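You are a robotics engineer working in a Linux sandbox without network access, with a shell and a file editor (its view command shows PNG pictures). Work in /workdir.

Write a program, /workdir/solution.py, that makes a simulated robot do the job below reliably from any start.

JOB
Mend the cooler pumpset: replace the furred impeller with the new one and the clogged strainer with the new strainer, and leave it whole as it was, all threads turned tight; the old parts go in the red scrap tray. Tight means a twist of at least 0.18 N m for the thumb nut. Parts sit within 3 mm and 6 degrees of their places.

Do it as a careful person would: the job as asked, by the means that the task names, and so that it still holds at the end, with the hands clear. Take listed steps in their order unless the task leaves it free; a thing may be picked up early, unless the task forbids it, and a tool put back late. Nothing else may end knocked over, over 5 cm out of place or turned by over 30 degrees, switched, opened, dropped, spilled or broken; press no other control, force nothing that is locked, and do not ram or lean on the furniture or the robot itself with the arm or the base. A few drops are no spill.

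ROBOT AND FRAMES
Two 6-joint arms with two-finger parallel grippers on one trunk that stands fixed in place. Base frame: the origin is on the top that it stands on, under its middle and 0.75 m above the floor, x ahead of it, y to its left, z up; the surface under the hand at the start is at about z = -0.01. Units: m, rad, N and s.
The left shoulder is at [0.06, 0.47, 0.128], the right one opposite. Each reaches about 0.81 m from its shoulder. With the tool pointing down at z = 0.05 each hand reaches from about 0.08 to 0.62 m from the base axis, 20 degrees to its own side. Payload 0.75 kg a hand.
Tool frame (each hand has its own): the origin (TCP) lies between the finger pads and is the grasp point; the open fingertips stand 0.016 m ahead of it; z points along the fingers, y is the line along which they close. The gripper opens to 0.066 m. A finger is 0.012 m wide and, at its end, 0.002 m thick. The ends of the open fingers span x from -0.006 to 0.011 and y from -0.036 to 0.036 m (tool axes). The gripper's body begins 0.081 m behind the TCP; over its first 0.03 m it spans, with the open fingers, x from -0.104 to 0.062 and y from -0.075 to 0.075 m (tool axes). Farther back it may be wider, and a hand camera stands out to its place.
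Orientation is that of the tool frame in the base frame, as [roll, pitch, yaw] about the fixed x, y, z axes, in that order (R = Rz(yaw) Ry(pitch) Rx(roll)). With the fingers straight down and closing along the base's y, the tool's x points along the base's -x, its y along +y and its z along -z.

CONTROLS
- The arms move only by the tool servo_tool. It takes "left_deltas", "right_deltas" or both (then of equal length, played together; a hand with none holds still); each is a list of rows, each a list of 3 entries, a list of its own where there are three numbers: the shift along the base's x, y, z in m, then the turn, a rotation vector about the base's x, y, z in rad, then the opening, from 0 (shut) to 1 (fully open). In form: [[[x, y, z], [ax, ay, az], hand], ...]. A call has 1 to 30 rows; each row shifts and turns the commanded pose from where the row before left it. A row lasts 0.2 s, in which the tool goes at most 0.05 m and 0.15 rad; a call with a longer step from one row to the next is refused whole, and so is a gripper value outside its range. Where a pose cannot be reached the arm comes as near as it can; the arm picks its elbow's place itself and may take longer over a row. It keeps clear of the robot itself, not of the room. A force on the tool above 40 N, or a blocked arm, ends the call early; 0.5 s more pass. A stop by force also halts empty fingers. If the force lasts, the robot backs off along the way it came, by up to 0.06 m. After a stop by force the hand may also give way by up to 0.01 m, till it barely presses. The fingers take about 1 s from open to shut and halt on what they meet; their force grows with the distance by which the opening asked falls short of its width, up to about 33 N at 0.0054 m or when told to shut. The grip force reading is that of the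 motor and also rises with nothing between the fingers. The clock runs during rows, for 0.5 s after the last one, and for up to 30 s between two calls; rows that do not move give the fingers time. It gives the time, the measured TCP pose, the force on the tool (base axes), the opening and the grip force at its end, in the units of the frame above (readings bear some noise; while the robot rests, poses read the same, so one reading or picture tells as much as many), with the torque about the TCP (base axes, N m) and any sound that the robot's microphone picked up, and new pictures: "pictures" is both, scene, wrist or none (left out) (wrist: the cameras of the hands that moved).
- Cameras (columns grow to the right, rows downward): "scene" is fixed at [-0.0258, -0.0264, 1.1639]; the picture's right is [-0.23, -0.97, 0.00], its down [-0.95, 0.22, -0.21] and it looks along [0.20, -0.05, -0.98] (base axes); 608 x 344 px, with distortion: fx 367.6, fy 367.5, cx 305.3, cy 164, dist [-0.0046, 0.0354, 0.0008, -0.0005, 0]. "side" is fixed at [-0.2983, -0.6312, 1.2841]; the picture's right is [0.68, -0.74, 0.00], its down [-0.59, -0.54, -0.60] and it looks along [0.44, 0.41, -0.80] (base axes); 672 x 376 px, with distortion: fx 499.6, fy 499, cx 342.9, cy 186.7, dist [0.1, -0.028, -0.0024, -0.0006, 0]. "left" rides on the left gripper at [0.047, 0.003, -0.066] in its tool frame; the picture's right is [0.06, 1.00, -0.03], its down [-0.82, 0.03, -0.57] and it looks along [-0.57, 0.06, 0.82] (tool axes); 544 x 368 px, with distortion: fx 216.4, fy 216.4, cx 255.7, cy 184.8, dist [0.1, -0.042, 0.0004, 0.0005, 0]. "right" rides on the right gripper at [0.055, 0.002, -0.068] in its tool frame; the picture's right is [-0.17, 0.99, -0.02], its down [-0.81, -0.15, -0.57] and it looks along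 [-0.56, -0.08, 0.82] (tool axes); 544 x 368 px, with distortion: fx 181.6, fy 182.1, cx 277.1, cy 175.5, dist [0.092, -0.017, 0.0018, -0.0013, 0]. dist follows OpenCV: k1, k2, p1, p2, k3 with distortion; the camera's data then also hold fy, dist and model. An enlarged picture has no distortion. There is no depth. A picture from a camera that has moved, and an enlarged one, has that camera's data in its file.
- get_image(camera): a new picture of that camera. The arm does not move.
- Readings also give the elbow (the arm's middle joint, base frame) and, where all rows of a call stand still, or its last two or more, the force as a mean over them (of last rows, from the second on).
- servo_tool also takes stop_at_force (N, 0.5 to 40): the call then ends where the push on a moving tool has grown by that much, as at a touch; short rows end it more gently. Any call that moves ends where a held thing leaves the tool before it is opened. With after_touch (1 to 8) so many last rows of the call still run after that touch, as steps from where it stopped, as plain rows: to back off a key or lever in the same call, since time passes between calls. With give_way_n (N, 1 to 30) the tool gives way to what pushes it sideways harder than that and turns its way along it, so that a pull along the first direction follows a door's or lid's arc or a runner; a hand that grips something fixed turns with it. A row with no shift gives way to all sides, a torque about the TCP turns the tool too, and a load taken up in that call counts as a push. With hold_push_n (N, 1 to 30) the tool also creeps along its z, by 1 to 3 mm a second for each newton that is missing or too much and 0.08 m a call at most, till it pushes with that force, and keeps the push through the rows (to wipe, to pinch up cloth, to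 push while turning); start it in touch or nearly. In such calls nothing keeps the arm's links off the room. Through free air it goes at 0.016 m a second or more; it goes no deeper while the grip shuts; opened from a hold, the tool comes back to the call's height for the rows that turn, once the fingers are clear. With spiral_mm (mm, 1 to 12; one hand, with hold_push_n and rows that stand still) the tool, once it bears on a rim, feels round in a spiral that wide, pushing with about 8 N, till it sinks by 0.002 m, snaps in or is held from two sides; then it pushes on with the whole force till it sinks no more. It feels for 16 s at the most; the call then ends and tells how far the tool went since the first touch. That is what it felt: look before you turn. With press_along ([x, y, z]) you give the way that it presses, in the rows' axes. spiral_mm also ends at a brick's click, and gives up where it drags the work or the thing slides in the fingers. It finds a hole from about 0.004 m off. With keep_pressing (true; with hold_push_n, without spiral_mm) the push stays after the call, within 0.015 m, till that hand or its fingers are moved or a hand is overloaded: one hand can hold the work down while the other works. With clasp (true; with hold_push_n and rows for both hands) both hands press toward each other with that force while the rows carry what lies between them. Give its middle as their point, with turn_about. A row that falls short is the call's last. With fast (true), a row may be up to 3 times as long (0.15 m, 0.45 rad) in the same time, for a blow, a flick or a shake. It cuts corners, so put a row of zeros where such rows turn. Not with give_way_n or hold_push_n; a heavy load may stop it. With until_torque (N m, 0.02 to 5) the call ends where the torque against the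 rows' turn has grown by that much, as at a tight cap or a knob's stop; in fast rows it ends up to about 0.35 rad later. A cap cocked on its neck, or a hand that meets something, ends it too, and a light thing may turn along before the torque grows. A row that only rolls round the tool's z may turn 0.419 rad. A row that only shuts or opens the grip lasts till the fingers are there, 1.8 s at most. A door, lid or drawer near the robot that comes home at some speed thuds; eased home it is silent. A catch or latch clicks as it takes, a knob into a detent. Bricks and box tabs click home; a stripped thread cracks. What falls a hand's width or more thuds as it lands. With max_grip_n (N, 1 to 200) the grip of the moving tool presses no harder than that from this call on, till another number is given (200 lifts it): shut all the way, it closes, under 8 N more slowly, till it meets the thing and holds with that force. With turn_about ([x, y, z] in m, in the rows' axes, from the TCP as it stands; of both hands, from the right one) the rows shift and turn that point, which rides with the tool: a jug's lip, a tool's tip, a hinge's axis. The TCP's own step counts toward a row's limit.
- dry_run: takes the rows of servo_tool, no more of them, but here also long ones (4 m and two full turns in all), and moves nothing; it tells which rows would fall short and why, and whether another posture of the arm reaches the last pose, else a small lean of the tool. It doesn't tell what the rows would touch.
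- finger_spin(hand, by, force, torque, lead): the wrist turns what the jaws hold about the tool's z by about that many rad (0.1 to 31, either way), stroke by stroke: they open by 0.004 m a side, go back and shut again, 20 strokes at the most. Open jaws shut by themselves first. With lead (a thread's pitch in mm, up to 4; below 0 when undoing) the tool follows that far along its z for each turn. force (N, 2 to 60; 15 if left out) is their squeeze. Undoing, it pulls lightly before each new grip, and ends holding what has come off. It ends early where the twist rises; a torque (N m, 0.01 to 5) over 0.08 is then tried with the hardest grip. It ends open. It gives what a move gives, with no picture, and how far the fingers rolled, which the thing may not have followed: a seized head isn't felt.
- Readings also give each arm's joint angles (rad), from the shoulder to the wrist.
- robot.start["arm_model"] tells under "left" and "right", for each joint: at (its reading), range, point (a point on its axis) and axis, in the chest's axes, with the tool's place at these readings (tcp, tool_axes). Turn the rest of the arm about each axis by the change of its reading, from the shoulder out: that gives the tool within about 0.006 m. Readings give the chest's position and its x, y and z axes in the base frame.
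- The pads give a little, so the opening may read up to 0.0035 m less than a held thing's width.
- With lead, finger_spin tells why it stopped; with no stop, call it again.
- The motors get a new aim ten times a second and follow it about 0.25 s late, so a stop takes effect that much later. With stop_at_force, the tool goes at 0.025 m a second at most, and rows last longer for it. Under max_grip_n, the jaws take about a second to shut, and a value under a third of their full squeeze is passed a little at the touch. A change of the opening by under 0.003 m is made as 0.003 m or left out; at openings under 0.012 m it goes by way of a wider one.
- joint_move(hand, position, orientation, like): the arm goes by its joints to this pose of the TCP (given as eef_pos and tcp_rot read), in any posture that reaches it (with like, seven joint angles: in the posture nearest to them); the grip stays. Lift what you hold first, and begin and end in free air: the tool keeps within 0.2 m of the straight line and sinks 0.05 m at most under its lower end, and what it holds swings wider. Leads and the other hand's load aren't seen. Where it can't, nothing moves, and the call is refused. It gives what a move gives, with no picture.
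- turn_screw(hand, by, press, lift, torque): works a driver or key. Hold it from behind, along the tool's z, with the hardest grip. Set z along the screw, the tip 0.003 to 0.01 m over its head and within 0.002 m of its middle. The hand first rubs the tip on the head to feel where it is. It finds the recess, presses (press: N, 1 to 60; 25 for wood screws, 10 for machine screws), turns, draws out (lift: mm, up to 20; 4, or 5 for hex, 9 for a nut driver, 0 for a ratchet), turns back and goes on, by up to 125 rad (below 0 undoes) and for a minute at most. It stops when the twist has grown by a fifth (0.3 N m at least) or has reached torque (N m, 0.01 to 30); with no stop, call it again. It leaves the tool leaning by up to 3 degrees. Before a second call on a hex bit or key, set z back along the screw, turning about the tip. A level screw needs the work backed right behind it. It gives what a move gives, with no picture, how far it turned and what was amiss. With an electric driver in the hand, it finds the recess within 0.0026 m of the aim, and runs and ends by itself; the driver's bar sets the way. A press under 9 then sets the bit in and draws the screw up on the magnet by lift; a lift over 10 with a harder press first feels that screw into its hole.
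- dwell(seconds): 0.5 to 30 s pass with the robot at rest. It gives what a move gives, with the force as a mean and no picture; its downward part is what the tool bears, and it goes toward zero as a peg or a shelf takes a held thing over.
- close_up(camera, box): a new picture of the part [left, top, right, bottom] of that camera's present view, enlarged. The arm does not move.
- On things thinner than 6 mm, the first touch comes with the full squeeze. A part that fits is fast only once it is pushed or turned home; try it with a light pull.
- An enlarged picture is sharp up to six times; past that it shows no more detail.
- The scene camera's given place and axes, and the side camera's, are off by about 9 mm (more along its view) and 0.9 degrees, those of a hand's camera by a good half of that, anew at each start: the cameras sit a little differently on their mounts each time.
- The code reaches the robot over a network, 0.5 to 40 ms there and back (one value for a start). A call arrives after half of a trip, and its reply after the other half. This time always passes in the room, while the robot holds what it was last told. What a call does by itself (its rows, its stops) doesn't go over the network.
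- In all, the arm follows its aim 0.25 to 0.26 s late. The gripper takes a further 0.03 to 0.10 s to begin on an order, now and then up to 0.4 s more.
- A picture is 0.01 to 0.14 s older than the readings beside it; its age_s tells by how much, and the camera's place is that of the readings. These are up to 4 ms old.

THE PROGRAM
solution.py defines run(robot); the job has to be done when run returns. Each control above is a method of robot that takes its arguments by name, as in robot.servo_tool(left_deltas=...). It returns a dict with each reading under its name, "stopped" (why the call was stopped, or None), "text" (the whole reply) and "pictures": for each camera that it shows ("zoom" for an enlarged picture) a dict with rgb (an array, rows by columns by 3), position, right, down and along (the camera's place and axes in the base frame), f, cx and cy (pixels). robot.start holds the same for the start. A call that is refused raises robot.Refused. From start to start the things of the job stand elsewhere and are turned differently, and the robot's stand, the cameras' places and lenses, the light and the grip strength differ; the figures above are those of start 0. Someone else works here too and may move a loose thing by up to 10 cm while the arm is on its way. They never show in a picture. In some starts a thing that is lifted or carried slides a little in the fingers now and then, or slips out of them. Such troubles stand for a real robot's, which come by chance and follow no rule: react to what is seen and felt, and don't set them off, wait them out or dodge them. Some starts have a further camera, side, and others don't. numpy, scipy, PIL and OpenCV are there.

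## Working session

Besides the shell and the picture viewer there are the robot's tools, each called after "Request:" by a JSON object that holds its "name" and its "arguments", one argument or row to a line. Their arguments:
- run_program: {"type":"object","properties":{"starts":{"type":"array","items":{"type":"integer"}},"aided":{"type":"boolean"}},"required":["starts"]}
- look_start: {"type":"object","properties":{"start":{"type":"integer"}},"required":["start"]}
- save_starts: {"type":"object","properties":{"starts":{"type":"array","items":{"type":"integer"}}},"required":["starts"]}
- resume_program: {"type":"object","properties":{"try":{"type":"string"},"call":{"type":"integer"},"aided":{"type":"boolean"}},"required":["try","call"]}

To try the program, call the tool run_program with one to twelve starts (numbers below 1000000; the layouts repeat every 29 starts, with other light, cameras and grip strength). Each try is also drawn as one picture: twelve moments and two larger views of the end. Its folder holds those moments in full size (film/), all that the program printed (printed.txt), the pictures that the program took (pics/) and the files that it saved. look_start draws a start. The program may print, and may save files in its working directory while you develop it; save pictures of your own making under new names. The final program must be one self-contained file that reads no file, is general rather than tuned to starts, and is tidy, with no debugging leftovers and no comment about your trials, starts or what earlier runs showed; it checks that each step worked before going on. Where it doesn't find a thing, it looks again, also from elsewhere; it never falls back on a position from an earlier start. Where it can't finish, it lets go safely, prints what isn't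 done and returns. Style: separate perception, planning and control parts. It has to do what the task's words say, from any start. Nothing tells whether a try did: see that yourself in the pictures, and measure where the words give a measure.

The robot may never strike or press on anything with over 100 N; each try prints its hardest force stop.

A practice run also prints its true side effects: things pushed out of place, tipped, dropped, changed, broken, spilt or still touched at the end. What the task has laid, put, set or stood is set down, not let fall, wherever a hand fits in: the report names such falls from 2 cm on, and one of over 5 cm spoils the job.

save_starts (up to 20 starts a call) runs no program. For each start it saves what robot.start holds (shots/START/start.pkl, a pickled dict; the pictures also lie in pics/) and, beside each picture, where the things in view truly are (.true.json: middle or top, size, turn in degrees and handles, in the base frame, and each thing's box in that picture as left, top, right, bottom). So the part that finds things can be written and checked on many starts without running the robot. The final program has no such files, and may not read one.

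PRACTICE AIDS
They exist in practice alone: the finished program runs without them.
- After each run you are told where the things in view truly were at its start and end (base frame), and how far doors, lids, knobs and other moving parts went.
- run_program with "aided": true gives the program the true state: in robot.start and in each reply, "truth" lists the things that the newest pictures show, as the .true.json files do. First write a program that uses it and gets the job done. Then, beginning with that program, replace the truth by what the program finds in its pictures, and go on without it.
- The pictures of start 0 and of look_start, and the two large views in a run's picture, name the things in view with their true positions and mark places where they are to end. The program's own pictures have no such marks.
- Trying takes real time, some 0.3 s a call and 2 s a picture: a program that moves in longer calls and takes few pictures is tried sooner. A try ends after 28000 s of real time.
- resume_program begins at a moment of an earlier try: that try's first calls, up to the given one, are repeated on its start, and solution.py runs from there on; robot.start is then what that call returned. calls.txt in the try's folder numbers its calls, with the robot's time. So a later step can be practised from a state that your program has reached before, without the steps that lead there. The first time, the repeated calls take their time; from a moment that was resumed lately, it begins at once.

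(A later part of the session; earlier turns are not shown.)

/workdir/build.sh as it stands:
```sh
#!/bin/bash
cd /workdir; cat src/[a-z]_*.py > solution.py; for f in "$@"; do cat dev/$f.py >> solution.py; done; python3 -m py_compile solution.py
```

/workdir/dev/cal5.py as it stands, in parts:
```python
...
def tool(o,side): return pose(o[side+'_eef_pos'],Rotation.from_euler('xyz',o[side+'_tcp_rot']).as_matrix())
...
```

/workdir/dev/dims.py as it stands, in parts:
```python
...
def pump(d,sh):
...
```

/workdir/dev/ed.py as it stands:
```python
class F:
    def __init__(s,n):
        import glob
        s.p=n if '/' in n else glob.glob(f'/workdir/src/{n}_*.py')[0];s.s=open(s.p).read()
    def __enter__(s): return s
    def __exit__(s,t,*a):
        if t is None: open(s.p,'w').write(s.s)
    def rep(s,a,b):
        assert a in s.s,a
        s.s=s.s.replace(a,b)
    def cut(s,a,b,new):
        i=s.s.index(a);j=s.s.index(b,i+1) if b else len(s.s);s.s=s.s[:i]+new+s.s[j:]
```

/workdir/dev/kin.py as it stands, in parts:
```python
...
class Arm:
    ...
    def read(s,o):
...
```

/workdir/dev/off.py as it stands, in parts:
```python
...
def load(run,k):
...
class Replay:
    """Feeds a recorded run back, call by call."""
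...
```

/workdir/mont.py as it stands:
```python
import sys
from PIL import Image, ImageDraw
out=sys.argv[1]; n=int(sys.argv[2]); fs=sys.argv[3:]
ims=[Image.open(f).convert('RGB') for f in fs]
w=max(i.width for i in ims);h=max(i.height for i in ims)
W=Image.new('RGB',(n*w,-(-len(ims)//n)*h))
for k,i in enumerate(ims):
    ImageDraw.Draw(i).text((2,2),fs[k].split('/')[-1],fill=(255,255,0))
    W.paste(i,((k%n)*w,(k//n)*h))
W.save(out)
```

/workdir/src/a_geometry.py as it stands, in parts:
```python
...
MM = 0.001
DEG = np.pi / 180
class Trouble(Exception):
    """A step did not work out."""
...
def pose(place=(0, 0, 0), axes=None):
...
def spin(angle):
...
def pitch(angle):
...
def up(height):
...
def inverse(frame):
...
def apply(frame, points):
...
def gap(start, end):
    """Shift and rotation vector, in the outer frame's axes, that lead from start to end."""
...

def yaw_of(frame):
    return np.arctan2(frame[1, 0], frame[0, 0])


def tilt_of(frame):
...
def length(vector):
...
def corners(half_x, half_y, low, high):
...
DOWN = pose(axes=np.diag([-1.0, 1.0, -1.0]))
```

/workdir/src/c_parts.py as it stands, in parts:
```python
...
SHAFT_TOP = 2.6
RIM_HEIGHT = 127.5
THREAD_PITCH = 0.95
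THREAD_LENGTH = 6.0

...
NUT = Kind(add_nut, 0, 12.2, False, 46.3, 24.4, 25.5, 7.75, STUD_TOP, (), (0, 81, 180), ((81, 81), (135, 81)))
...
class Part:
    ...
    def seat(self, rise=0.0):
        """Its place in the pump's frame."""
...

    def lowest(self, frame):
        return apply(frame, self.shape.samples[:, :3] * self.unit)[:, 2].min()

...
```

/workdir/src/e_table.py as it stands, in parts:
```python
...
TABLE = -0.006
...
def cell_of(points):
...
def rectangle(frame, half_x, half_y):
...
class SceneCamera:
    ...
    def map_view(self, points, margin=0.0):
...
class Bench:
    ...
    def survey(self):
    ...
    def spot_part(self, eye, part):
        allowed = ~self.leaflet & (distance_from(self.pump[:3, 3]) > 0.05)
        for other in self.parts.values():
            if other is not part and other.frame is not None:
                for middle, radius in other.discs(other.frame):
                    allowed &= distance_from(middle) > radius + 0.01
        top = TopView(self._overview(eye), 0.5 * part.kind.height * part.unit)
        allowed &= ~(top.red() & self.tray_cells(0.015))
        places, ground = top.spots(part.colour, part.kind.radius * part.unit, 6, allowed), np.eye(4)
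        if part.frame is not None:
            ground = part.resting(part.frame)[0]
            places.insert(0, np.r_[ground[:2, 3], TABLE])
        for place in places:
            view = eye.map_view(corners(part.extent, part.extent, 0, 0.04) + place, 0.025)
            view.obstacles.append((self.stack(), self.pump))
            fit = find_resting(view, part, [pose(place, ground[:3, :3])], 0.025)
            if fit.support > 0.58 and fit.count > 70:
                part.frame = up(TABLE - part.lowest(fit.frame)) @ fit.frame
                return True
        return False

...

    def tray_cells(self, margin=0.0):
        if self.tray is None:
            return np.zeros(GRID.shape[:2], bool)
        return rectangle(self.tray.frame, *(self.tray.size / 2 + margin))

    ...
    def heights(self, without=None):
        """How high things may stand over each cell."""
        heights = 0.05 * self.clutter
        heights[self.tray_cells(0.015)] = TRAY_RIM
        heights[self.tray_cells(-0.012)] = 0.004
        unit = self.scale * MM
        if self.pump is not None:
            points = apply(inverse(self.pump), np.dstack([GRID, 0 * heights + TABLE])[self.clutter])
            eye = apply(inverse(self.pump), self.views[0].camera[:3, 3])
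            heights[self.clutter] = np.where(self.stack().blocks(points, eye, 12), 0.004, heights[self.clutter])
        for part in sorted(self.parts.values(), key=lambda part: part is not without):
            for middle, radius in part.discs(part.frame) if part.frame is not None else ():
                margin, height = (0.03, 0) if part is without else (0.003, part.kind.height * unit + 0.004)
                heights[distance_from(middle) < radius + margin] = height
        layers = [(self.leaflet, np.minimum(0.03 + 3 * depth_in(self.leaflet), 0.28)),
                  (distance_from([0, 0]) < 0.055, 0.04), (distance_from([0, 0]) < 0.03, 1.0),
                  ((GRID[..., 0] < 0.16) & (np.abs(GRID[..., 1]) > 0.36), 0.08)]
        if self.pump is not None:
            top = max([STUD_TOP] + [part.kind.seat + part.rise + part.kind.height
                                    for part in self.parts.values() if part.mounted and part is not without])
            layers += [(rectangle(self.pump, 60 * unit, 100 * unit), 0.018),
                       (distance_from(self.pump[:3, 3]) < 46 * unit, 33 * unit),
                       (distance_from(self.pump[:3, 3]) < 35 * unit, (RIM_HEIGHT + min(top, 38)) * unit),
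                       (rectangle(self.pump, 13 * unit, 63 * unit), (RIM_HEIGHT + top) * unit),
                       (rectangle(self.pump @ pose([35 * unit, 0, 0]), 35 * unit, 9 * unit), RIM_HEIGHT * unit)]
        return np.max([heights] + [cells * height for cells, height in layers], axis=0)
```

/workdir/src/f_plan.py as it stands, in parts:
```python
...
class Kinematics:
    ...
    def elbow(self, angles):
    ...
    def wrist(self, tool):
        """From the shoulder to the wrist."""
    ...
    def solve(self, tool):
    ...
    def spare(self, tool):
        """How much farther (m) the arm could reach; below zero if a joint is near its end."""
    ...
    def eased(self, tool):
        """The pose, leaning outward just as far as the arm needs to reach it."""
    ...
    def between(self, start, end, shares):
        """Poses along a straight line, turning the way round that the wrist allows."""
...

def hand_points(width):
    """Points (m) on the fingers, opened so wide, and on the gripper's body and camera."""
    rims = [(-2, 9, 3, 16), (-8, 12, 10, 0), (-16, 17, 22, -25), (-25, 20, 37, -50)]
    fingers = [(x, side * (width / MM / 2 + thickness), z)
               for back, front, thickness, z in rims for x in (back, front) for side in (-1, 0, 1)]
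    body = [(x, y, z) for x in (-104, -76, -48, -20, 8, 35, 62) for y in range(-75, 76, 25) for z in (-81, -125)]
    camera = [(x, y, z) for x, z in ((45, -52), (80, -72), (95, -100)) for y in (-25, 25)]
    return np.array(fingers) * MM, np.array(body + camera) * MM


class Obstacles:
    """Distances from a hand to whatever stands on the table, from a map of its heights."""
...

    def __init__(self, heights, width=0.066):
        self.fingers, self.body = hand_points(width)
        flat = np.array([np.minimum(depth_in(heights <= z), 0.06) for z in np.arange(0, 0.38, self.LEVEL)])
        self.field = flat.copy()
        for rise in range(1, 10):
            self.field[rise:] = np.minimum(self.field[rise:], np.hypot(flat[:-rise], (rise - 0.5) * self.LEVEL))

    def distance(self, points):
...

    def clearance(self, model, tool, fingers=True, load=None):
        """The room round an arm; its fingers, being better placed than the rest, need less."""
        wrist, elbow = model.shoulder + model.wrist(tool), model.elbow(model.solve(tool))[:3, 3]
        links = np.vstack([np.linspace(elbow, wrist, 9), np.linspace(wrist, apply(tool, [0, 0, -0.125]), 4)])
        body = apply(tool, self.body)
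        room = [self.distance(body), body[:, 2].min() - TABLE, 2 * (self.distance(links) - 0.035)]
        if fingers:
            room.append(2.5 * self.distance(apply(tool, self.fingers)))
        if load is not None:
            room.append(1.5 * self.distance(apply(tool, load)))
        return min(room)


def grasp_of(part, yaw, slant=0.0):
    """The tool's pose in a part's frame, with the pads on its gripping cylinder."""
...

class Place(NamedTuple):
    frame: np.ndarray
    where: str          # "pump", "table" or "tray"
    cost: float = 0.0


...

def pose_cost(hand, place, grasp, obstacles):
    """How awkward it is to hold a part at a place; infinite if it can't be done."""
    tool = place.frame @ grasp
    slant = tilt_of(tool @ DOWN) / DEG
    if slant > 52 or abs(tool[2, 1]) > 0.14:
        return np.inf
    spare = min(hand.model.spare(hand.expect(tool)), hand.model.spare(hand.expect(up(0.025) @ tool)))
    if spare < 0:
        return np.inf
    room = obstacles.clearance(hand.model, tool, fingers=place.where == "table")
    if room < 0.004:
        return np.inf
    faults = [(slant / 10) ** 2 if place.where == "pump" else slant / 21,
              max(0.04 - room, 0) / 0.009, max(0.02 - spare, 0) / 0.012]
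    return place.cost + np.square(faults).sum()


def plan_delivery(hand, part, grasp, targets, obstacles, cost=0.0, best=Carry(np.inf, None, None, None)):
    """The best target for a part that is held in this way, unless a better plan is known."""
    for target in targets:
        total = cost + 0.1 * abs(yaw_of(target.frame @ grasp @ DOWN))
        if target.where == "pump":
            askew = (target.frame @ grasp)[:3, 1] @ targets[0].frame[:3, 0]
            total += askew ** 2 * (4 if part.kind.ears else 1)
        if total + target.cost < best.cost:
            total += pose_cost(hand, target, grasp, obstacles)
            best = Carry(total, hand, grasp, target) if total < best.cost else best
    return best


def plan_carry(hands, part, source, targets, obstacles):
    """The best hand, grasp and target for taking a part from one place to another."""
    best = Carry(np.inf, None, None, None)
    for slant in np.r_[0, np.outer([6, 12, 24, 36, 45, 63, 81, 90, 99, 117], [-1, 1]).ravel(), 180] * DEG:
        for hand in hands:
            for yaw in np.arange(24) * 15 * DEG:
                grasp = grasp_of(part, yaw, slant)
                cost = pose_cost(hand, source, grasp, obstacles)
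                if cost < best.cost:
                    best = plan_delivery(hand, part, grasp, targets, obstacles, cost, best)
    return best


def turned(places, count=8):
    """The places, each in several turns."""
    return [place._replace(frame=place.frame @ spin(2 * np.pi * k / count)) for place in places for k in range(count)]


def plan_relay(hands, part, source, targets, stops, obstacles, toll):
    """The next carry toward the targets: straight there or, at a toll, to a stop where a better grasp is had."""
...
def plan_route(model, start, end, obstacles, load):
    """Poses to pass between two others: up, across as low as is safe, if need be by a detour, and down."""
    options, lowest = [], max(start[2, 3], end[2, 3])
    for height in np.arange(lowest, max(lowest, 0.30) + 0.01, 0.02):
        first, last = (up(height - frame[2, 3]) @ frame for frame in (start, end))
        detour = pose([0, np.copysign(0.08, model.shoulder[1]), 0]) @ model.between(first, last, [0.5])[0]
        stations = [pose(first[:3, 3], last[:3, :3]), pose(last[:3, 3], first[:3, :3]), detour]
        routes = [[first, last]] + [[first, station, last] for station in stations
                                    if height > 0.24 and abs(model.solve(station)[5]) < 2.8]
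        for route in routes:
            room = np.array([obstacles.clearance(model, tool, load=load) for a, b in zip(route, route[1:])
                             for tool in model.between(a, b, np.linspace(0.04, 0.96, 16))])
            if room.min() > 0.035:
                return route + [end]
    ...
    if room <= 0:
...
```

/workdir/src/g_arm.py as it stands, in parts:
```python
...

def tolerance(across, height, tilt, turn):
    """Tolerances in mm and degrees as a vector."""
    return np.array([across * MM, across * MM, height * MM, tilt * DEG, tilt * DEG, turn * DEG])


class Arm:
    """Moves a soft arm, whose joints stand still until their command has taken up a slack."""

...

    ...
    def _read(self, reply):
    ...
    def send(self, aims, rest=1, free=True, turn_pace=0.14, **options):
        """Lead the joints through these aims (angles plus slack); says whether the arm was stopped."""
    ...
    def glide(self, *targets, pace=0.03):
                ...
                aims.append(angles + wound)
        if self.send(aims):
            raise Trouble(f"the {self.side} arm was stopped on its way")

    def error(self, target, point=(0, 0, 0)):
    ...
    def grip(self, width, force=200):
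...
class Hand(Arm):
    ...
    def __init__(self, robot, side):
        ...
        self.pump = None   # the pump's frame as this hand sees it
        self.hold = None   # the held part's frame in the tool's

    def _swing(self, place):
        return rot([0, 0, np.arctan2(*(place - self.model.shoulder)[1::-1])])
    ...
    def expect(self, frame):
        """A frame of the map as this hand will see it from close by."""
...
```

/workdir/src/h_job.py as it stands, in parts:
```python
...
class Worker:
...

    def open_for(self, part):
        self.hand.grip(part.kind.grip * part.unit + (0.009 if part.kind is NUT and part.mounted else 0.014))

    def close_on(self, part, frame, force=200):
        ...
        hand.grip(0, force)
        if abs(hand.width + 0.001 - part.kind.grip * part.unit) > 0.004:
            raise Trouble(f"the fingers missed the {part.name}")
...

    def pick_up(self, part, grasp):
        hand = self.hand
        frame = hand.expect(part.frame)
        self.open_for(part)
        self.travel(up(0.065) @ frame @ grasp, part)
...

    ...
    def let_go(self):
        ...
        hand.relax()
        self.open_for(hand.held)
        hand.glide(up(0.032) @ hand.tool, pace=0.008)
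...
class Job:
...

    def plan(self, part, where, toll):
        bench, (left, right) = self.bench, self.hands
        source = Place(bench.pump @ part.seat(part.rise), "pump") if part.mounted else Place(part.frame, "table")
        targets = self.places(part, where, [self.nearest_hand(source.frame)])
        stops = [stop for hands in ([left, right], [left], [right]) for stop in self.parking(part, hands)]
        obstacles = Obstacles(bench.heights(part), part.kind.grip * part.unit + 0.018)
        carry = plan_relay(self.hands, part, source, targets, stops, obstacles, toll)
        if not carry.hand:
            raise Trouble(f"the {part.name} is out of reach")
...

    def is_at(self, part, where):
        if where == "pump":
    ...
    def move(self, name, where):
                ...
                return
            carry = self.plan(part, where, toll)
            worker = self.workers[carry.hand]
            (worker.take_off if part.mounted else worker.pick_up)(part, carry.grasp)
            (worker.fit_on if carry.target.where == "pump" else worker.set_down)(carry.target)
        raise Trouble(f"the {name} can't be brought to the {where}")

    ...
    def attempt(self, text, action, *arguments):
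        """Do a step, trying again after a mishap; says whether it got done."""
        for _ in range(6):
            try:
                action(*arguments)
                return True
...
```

View /workdir/runs/033_start63/film.png

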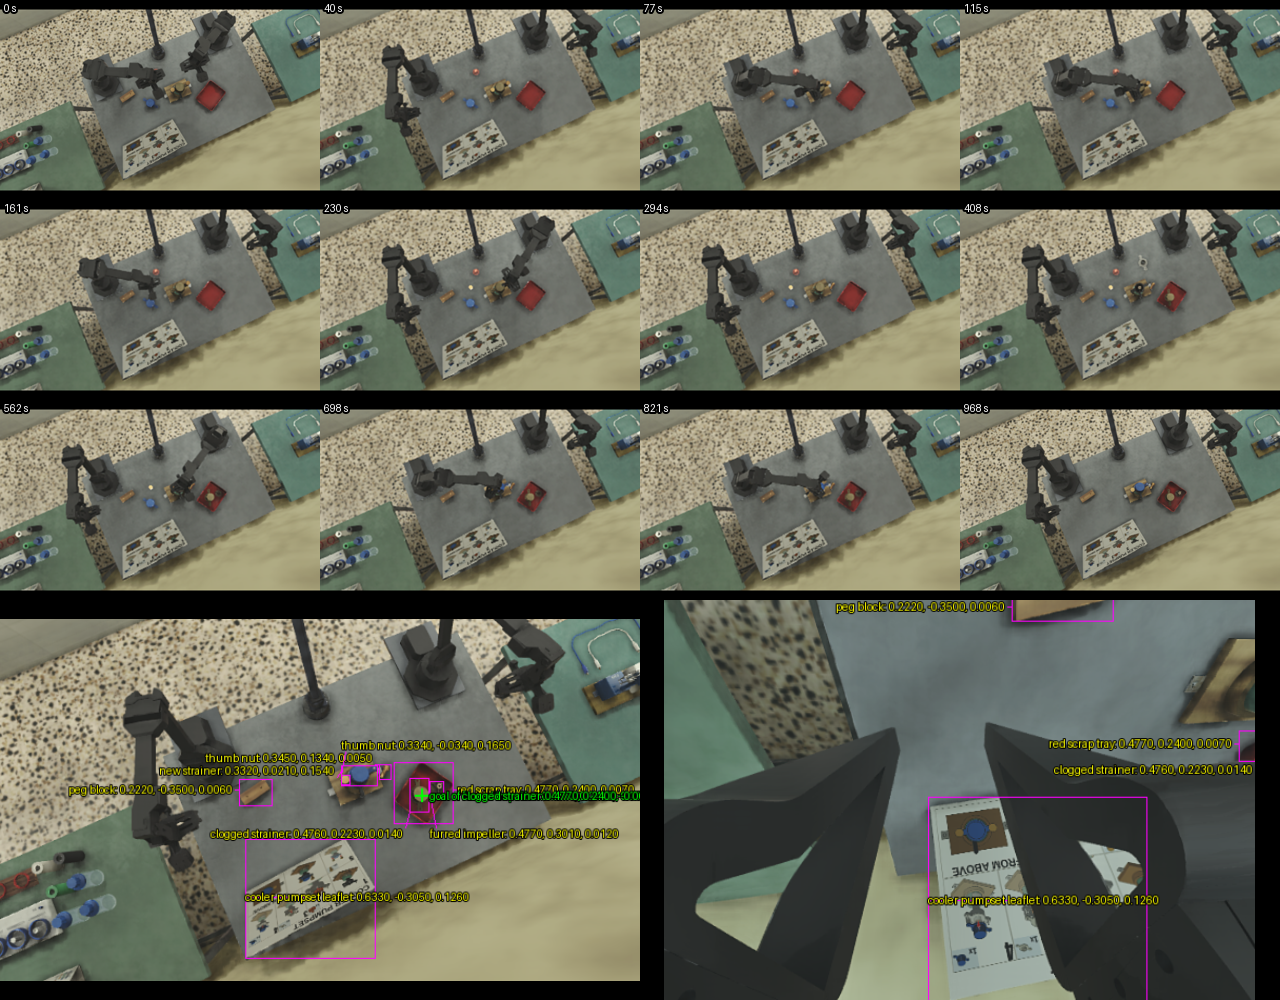

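```bash
cd /workdir && python3 - <<'E'
import pickle
for run,a,b in (('033_start63',175,185),('024_start32',646,649)):
  for c,nm,k,r in pickle.load(open(f'runs/{run}/trace.pkl','rb')):
    if a<=c<=b and nm=='servo_tool': print(c,{x:y for x,y in k.items() if 'deltas' not in x},r['left_eef_pos'],r['left_gripper_width'],r['left_grasp_force'])
E
python3 mont.py /tmp/m.png 3 runs/033_start63/v0181.jpg runs/033_start63/v0675.jpg runs/033_start63/v0674.jpg; python3 /tmp/t4.py 033_start63 11 "left nut" pump 2>&1 | tail -1; python3 mont.py /tmp/m2.png 1 /tmp/m.png /tmp/h.png
```

```text
175 {'max_grip_n': 16} [0.3309, 0.0736, 0.1953] 0.026 14.5
176 {} [0.3312, 0.075, 0.1973] 0.026 13.8
177 {} [0.3314, 0.0753, 0.198] 0.026 13.9
178 {} [0.3314, 0.0749, 0.1992] 0.026 14.2
179 {} [0.3315, 0.0753, 0.2014] 0.026 14.2
180 {} [0.3315, 0.075, 0.2093] 0.026 14.4
182 {'max_grip_n': 200} [0.3324, 0.0757, 0.21] 0.0257 31.6
183 {} [0.3326, 0.0756, 0.2146] 0.0257 31.5
184 {} [0.3324, 0.0757, 0.2255] 0.0 25.9
185 {} [0.3322, 0.076, 0.2255] 0.0 25.7
646 {} [0.1859, 0.1627, 0.0342] 0.0384 0.0
647 {'max_grip_n': 200} [0.186, 0.1628, 0.0342] 0.0235 33.2
648 {} [0.1863, 0.165, 0.0547] 0.0 23.6
649 {} [0.1863, 0.1649, 0.0547] 0.0 22.8
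Trouble: the left nut is out of reach
```

View /tmp/m2.png

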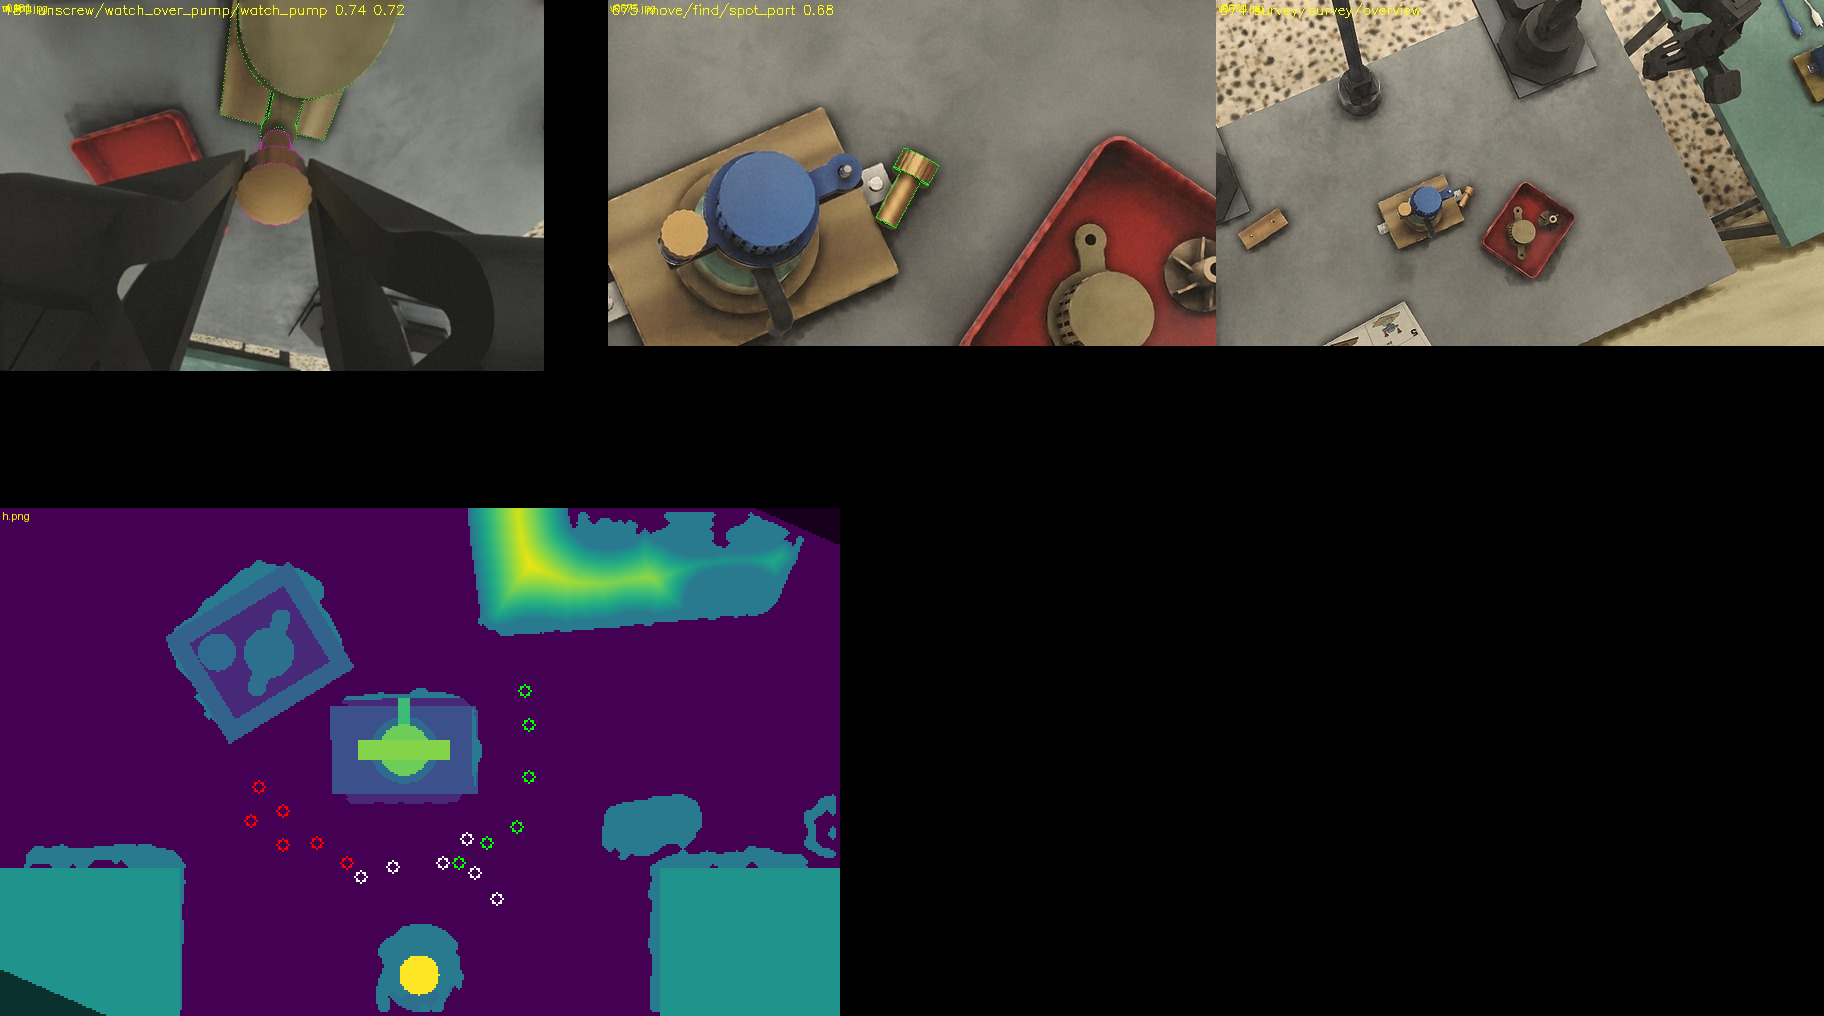

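```bash
cd /workdir && cat > /tmp/t9.py <<'E'
exec(open('/workdir/dev/off.py').read())
run='033_start14'
job,n=load(run,3);R=Replay(run,None,242);REC[0].robot=R;b=job.bench;p=b.parts['clogged strainer'];p.mounted=False
for h in job.hands: h._read(R.tr[242][2])
b.survey();b.spot_part(b.scene,p);c=job.plan(p,'tray',15);h=c.hand
end=up(0.065)@h.expect(p.frame)@c.grasp;ob=Obstacles(b.heights(p))
print(h.tool[:3,3],end[:3,3],h.shift,h.model.solve(h.tool),h.model.solve(end))
def parts(tool):
    m=h.model;wrist, elbow = m.shoulder + m.wrist(tool), m.elbow(m.solve(tool))[:3, 3]
    links = np.vstack([np.linspace(elbow, wrist, 9), np.linspace(wrist, apply(tool, [0, 0, -0.125]), 4)])
    return np.array([ob.distance(apply(tool,ob.body)),ob.distance(links),ob.distance(apply(tool,ob.fingers))])*1e3
for z in (0,.05,.1,.15,.2): t=h.model.eased(up(z)@end);print(z,tilt_of(t@DOWN)/DEG,parts(t))
last=up(h.tool[2,3]-end[2,3])@end
for t in h.model.between(h.tool,last,np.linspace(.6,1,6)): print(t[:3,3],tilt_of(t@DOWN)/DEG,parts(t))
E
python3 /tmp/t9.py
```

```text
[0.29 0.52 0.28] [ 0.11 -0.14  0.09] [-0.  0.  0.] [ 0.21 -0.2   1.61 -0.    1.74  0.22] [-1.52  1.09  0.42  0.1   1.43 -0.13]
0 12.944836068792936 [38.95 57.   60.  ]
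0.05 15.58283381980148 [35.36 55.18 60.  ]
0.1 20.757870835513515 [26.36 57.   60.  ]
0.15 27.158252130633606 [18.   55.18 60.  ]
0.2 34.474070579691116 [ 9. 54. 60.]
[0.18 0.12 0.28] 7.752937255479012 [60. 60. 60.]
[0.17 0.07 0.28] 8.791172309150841 [60. 60. 60.]
[0.15 0.02 0.28] 9.829502646936172 [37.15 60.   51.  ]
[ 0.14 -0.03  0.28] 10.867900958245363 [ 9.   60.   42.54]
[ 0.13 -0.09  0.28] 20.086349809130134 [ 0.   60.   56.34]
[ 0.11 -0.14  0.28] 32.21720689877752 [12. 54. 60.]<string>:6: DeprecationWarning: Pickle, copy, and deepcopy support will be removed from itertools in Python 3.14.
```

```bash
cd /workdir && python3 dev/calls.py 033_start43 401 407 q | cut -c1-220; echo; python3 dev/calls.py 033_start43 421 429 q | cut -c1-220; python3 mont.py /tmp/m.png 3 runs/033_start43/v0402.jpg runs/033_start43/v0404.jpg runs/033_start43/v0424.jpg
```

```text
401 551.8 l 1 d [0. 0. 0.] pos [170.1 -67.5  96. ] F [-0.7  0.4  4. ] M [0.37 0.08 0.03] w 0.031 0.1 q [1.382, 0.764, 0.831, -0.038, 1.557, -0.538]
403 553.2 l 4 d [  5.1    4.41 -46.97] pos [173.9 -64.   50. ] F [-0.4 -3.6  5. ] M [0.34 0.16 0.07] w 0.031 0.1 q [1.379, 0.791, 0.937, -0.052, 1.44, -0.546]
405 554.4 l 3 d [ -4.19  -0.6  -26.1 ] pos [172.9 -63.5  24. ] F [  4.5 -15.7  11.7] M [0.46 0.09 0.08] w 0.031 0.6 q [1.381, 0.806, 0.998, -0.052, 1.36, -0.548]
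406 555.3 l 2 d [ 2.05 -2.31 12.72] pos [172.9 -63.5  24. ] F [  1.4 -13.6   3.4] M [ 0.45 -0.1   0.03] w 0.031 0.6 q [1.381, 0.806, 0.998, -0.051, 1.36, -0.548]
407 556.4 l 3 d [0. 0. 0.] pos [172.9 -63.5  24. ] F [  2.5 -14.1   3.4] M [ 0.4  -0.05  0.03] w 0.031 0.1 q [1.381, 0.806, 0.998, -0.051, 1.36, -0.548]

421 578.4 l 1 d [0. 0. 0.] pos [169.8 -67.4  93. ] F [-4.2 19.8 -3.4] M [-0.31 -0.04 -0.01] w 0.031 0.0 q [1.384, 0.77, 0.833, -0.04, 1.555, -0.536]
423 579.8 l 4 d [  5.69   4.29 -46.6 ] pos [174.6 -64.   51.3] F [ 0.1 -6.6  5.2] M [0.32 0.14 0.07] w 0.031 0.1 q [1.377, 0.785, 0.944, -0.047, 1.435, -0.546]
425 581.0 l 3 d [ -4.72  -0.68 -28.18] pos [172.7 -64.4  24.1] F [ 0.8 -6.5  6.8] M [0.41 0.21 0.07] w 0.031 0.0 q [1.382, 0.815, 0.983, -0.056, 1.372, -0.548]
426 581.9 l 2 d [ 0.49 -2.42  5.75] pos [172.8 -64.9  24.1] F [-0.9  3.5  3.7] M [0.18 0.07 0.09] w 0.031 0.1 q [1.382, 0.817, 0.977, -0.056, 1.375, -0.548]
427 582.8 l 2 d [ 0.31 -1.48  5.05] pos [172.9 -64.9  25.6] F [-3.5 20.3 -1.6] M [-0.36 -0.08 -0.03] w 0.031 0.0 q [1.382, 0.817, 0.972, -0.056, 1.382, -0.548]
428 583.8 l 2 d [ 0.7  -0.81  7.49] pos [172.6 -65.4  26.9] F [ 1.7 -8.2  0.8] M [0.27 0.07 0.06] w 0.031 0.0 q [1.382, 0.817, 0.967, -0.054, 1.386, -0.541]
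429 585.1 l 3 d [0. 0. 0.] pos [173.1 -65.4  27. ] F [ 0.7 -1.   0.6] M [-0.3   0.08 -0.02] w 0.0152 33.2 q [1.382, 0.817, 0.967, -0.058, 1.386, -0.541]
```

View /tmp/m.png

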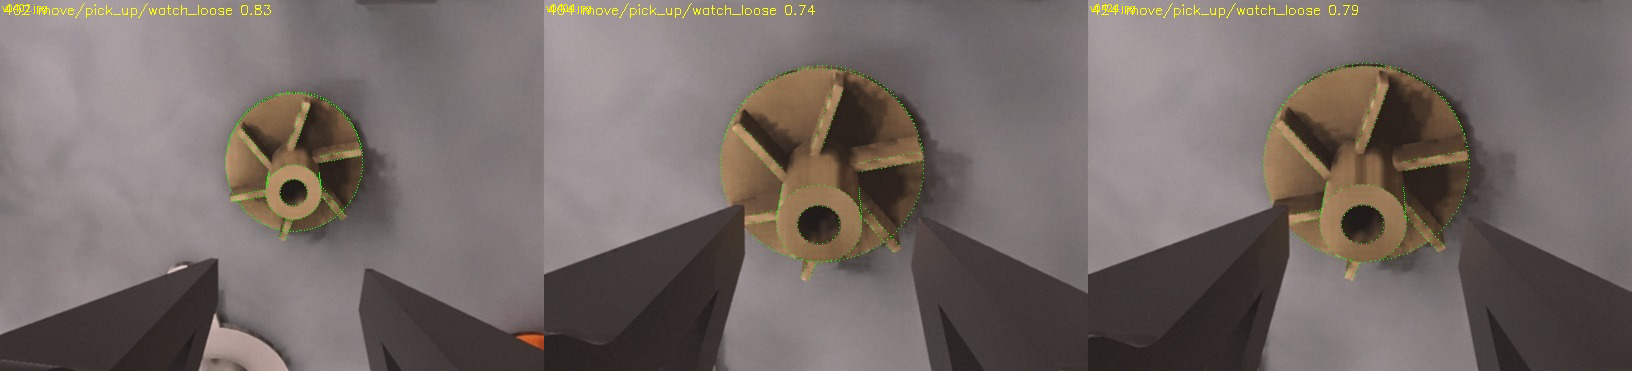

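```bash
cd /workdir && cat > /tmp/e.py <<'E'
from ed import F
with F('a') as f:
    f.rep("from itertools","from functools import lru_cache\nfrom itertools")
with F('c') as f:
    f.rep('''    def lowest(self, frame):''','''    def girth(self, grasp):
        """Its width between the fingers."""
        return self.unit * (self.kind.height if abs(grasp[2, 1]) > 0.7 else self.kind.grip)

    def lowest(self, frame):''')
    f.rep("RIM_HEIGHT = 127.5\n","RIM_HEIGHT = 127.5\nFOOT_HEIGHT = 12.2\n")
with F('e') as f:
    f.rep('''        for place in places:
            view = eye.map_view(corners(part.extent''','''        elif part.kind is NUT:
            around = [apply(self.pump @ spin(turn * DEG), [0, 0.07 * self.scale, 0]) for turn in range(0, 360, 36)]
            places += [np.r_[place[:2], TABLE] for place in around]
        for place in places:
            place[2] += FOOT_HEIGHT * part.unit * self.foot_cells()[cell_of(place)]
            view = eye.map_view(corners(part.extent''')
    f.rep('''                part.frame = up(TABLE - part.lowest(fit.frame)) @ fit.frame
''','''                level = TABLE + FOOT_HEIGHT * part.unit * self.foot_cells()[cell_of(part.middle(fit.frame))]
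                part.frame = up(level - part.lowest(fit.frame)) @ fit.frame
''')
    f.rep('''    def tray_cells(self''','''    def foot_cells(self):
        return rectangle(self.pump, 58 * self.scale * MM, 82 * self.scale * MM)

    def tray_cells(self''')
    f.rep('''            layers += [(rectangle(self.pump, 60 * unit, 100 * unit), 0.018),
''','''            layers += [(self.foot_cells(), FOOT_HEIGHT * unit), (rectangle(self.pump, 11 * unit, 100 * unit), 0.005),
''')
with F('f') as f:
    f.rep("def hand_points(width):","@lru_cache\ndef hand_points(width):")
    f.rep('''    def __init__(self, heights, width=0.066):
        self.fingers, self.body = hand_points(width)
''','''    def __init__(self, heights):
''')
    f.rep("def clearance(self, model, tool, fingers=True, load=None):","def clearance(self, model, tool, opening=0.066, load=None):")
    f.rep('''        body = apply(tool, self.body)
''','''        fingers, body = (apply(tool, points) for points in hand_points(opening))
''')
    f.rep('''        if fingers:
            room.append(2.5 * self.distance(apply(tool, self.fingers)))''','''        if opening:
            room.append(2.5 * self.distance(fingers))''')
    f.rep('''"""The room round an arm; its fingers, being better placed than the rest, need less."""''','''"""The room round an arm and, if their opening is given, its fingers, which need less."""''')
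    f.rep('''class Place(NamedTuple):''','''def grasps_of(part):
    """All grasps of a part, the plainest first; a nut can also be taken by its two ends."""
    slants = np.r_[0, np.outer([6, 12, 24, 36, 45, 63, 81, 90, 99, 117], [-1, 1]).ravel(), 180] * DEG
    grasps = [grasp_of(part, 0.0, slant) for slant in slants]
    if part.kind is NUT:
        middle = up(NUT.height * part.unit / 2) @ pitch(90 * DEG) @ DOWN
        grasps += [middle @ spin(side * 90 * DEG) @ pose([-0.0035, 0, -0.013]) for side in (-1, 1)]
    return [spin(yaw * DEG) @ grasp for grasp in grasps for yaw in range(0, 360, 15)]


class Place(NamedTuple):''')
    f.rep("def pose_cost(hand, place, grasp, obstacles):","def pose_cost(hand, part, place, grasp, obstacles):")
    f.rep("abs(tool[2, 1]) > 0.14:","abs(tool[2, 1]) > 0.14 + 0.1 * abs(grasp[2, 1]):")
    f.rep('''fingers=place.where == "table")''','''part.girth(grasp) + 0.018 if place.where == "table" else 0)''')
    f.rep('''    return place.cost + np.square(faults).sum()
''','''    mishaps = sum(length(gap(tool, other) / tolerance(30, 30, 20, 40)) < 1 for other in hand.mishaps)
    return place.cost + np.square(faults).sum() + 5 * mishaps ** 2
''')
    f.rep("pose_cost(hand, target, grasp, obstacles)","pose_cost(hand, part, target, grasp, obstacles)")
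    f.cut("    for slant in np.r_[0, np.outer([6, 12, 24, 36, 45, 63, 81, 90, 99, 117], [-1, 1]).ravel(), 180] * DEG:\n        for hand","def turned",'''    for grasp, hand in product(grasps_of(part), hands):
        cost = pose_cost(hand, part, source, grasp, obstacles)
        if cost < best.cost:
            best = plan_delivery(hand, part, grasp, targets, obstacles, cost, best)
    return best


''')
    f.rep("def grasps_of(part):","@lru_cache\ndef grasps_of(part):")
    f.cut("    options, lowest = [], max(start","        for route in routes:",'''    options, (low, high) = [], sorted([start[2, 3], end[2, 3]])
    for height in np.r_[np.arange(high, max(high, 0.30) + 0.01, 0.02), np.arange(high - 0.03, low, -0.03)]:
        first, last = (up(height - frame[2, 3]) @ frame for frame in (start, end))
        stations = [pose(first[:3, 3], last[:3, :3]), pose(last[:3, 3], first[:3, :3])]
        stations += [pose(aside) @ middle for middle in model.between(first, last, [0.3, 0.7])
                     for aside in ([0, np.copysign(0.08, model.shoulder[1]), 0], [0.06, 0, 0])]
        routes = [[first, last]] + [[first, station, last] for station in stations
                                    if not high <= height <= 0.24 and abs(model.solve(station)[5]) < 2.8]
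''')
    f.rep("np.linspace(0.04, 0.96, 16)","np.linspace(0.02, 0.98, 16)")
with F('g') as f:
    f.cut("def tolerance","class Arm","")
    f.rep('''        if self.send(aims):
            raise Trouble(f"the {self.side} arm was stopped''','''        if self.send(aims) and length(self.error(targets[-1])[:3]) > 0.006:
            raise Trouble(f"the {self.side} arm was stopped''')
    f.rep('''        self.hold = None   # the held part's frame in the tool's
''','''        self.hold = None   # the held part's frame in the tool's
        self.mishaps = []  # poses at which taking or putting down has failed
''')
with F('a') as f:
    f.rep("def yaw_of(frame):",'''def tolerance(across, height, tilt, turn):
    """Tolerances in mm and degrees for a gap()."""
    return np.array([across * MM, across * MM, height * MM, tilt * DEG, tilt * DEG, turn * DEG])


def yaw_of(frame):''')
with F('h') as f:
    f.rep('''    def open_for(self, part):
        self.hand.grip(part.kind.grip * part.unit + (''','''    def open_for(self, part, grasp=DOWN):
        self.hand.grip(part.girth(grasp) + (''')
    f.rep("abs(hand.width + 0.001 - part.kind.grip * part.unit)","abs(hand.width + 0.001 - part.girth(inverse(frame) @ hand.tool))")
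    f.rep('''        frame = hand.expect(part.frame)
        self.open_for(part)''','''        frame = hand.expect(part.frame)
        self.open_for(part, grasp)''')
    f.rep("self.open_for(hand.held)","self.open_for(hand.held, inverse(hand.hold))")
    f.rep('''        obstacles = Obstacles(bench.heights(part), part.kind.grip * part.unit + 0.018)
        carry = plan_relay(self.hands, part, source, targets, stops, obstacles, toll)
''','''        carry = plan_relay(self.hands, part, source, targets, stops, Obstacles(bench.heights(part)), toll)
''')
    f.rep('''    def plan(self, part, where, toll):
        bench, (left, right) = self.bench, self.hands
        source = Place(bench.pump @ part.seat(part.rise), "pump") if part.mounted else Place(part.frame, "table")
''','''    def place_of(self, part):
        return Place(self.bench.pump @ part.seat(part.rise), "pump") if part.mounted else Place(part.frame, "table")

    def plan(self, part, where, toll):
        bench, (left, right), source = self.bench, self.hands, self.place_of(part)
''')
    f.cut("            carry = self.plan(part, where, toll)\n","        raise Trouble(f\"the {name} can't be brought","            self.carry_out(part, self.plan(part, where, toll))\n")
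    f.rep('''    def is_at(self''','''    def carry_out(self, part, carry):
        """Each pose counts among the hand's mishaps until it has worked."""
        worker, mishaps = self.workers[carry.hand], carry.hand.mishaps
        mishaps.append(self.place_of(part).frame @ carry.grasp)
        (worker.take_off if part.mounted else worker.pick_up)(part, carry.grasp)
        mishaps[-1] = carry.target.frame @ carry.grasp
        (worker.fit_on if carry.target.where == "pump" else worker.set_down)(carry.target)
        mishaps.pop()

    def is_at(self''')
    f.rep('''says whether it got done."""
''','''says whether it got done."""
        for hand in self.hands:
            hand.mishaps.clear()
''')
E
PYTHONPATH=dev python3 /tmp/e.py && echo "Hand.mishaps=property(lambda s:s.__dict__.setdefault('_m',[]),lambda s,v:s.__dict__.update(_m=v))" >> dev/trace.py && ./build.sh debug trace && awk 'length>120{print FILENAME": "FNR}' src/*.py
python3 -W ignore /tmp/t4.py 033_start63 11 "left nut" pump 2>&1 | tail -1
sed -i '/^def parts/,$d' /tmp/t9.py; cat >> /tmp/t9.py <<'E'
t=time.time();r=plan_route(h.model,h.tool,end,ob,None);print(time.time()-t,[x[:3,3] for x in r],min(ob.clearance(h.model,t) for a,c in zip(r,r[1:]) for t in h.model.between(a,c,np.linspace(0,1,30))))
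E
python3 -W ignore /tmp/t9.py
```

```text
Trouble: the left nut is out of reach
[0.29 0.52 0.28] [ 0.11 -0.14  0.09] [-0.  0.  0.] [ 0.21 -0.2   1.61 -0.    1.74  0.22] [-1.52  1.09  0.42  0.1   1.43 -0.13]
0.5291945934295654 [array([0.29, 0.52, 0.1 ]), array([ 0.11, -0.14,  0.1 ]), array([ 0.11, -0.14,  0.1 ]), array([ 0.11, -0.14,  0.09])] 0.019181398674845695
```

```bash
cd /workdir && cat >> /tmp/t9.py <<'E'
def parts(tool):
    m=h.model;wrist, elbow = m.shoulder + m.wrist(tool), m.elbow(m.solve(tool))[:3, 3]
    links = np.vstack([np.linspace(elbow, wrist, 9), np.linspace(wrist, apply(tool, [0, 0, -0.125]), 4)])
    return np.array([ob.distance(apply(tool,hand_points(.066)[1])),ob.distance(links),ob.distance(apply(tool,hand_points(.066)[0]))])*1e3
for t in h.model.between(r[0],r[1],np.linspace(.3,1,10)): print(t[:3,3],round(tilt_of(t@DOWN)/DEG),parts(t))
E
python3 -W ignore /tmp/t9.py | tail -10; cat > /tmp/t10.py <<'E'
exec(open('/workdir/dev/off.py').read())
run='033_start63'
job,n=load(run,11);REC[0].robot=Replay(run,None,n);b=job.bench;job.survey();p=b.parts['left nut'];b.spot_part(b.scene,p)
ob=Obstacles(b.heights(p));h=job.hands[0];print(p.frame[:3,3],p.frame[:3,2],b.pump[:3,3])
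for k,g in enumerate(grasps_of(p)):
    tool=p.frame@g
    if tilt_of(tool@DOWN)>52*DEG or abs(tool[2,1])>.24: continue
    m=h.model;wrist, elbow = m.shoulder + m.wrist(tool), m.elbow(m.solve(tool))[:3, 3]
    links = np.vstack([np.linspace(elbow, wrist, 9), np.linspace(wrist, apply(tool, [0, 0, -0.125]), 4)])
    F,B=hand_points(p.girth(g)+.018)
    if ob.distance(apply(tool,B))>0: print(k//24,tool[:3,2],round(m.spare(h.expect(tool)),2),np.array([ob.distance(apply(tool,B)),ob.distance(links),ob.distance(apply(tool,F)),apply(tool,F)[:,2].min()-TABLE])*1e3)
E
python3 -W ignore /tmp/t10.py
```

```text
[0.24 0.32 0.1 ] 0 [60. 60. 39.]
[0.22 0.27 0.1 ] 0 [60.   60.   57.74]
[0.21 0.22 0.1 ] 0 [60.   60.   57.71]
[0.19 0.17 0.1 ] 0 [60. 60. 39.]
[0.18 0.12 0.1 ] 0 [60.   60.   39.23]
[0.17 0.07 0.1 ] 0 [53.95 60.   39.  ]
[0.15 0.01 0.1 ] 0 [30.   60.   39.55]
[ 0.14 -0.04  0.1 ] 0 [18.   60.   46.43]
[ 0.12 -0.09  0.1 ] 0 [36. 60. 60.]
[ 0.11 -0.14  0.1 ] 11 [33.6 60.  60. ]
[0.36 0.12 0.  ] [-0.61  0.77  0.19] [0.34 0.02 0.13]
7 [ 0.44 -0.53 -0.73] -1.0 [22.38 60.    7.24  5.29]
7 [ 0.32 -0.62 -0.71] -1.0 [13.52 60.   11.16  0.68]
8 [ 0.44 -0.53 -0.73] -1.0 [19.58 60.    8.92  3.92]
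8 [ 0.32 -0.62 -0.71] -1.0 [15.   60.   11.16 -0.65]
9 [ 0.37 -0.43 -0.83] -1.0 [27.   60.    8.92  5.05]
9 [ 0.22 -0.54 -0.81] -1.0 [17.19 60.   11.16  0.46]
10 [ 0.37 -0.43 -0.83] -1.0 [ 3.   60.    8.92  3.93]
10 [ 0.22 -0.54 -0.81] -1.0 [ 3.   60.   14.05 -0.63]
11 [ 0.2  -0.2  -0.96] -1.0 [ 3.   60.    4.24  5.26]
11 [ 0.02 -0.35 -0.94] -1.0 [ 3.   60.    9.    0.67]
22 [-0.47 -0.16 -0.87] 0.11 [ 3.   60.    0.    0.14]
```

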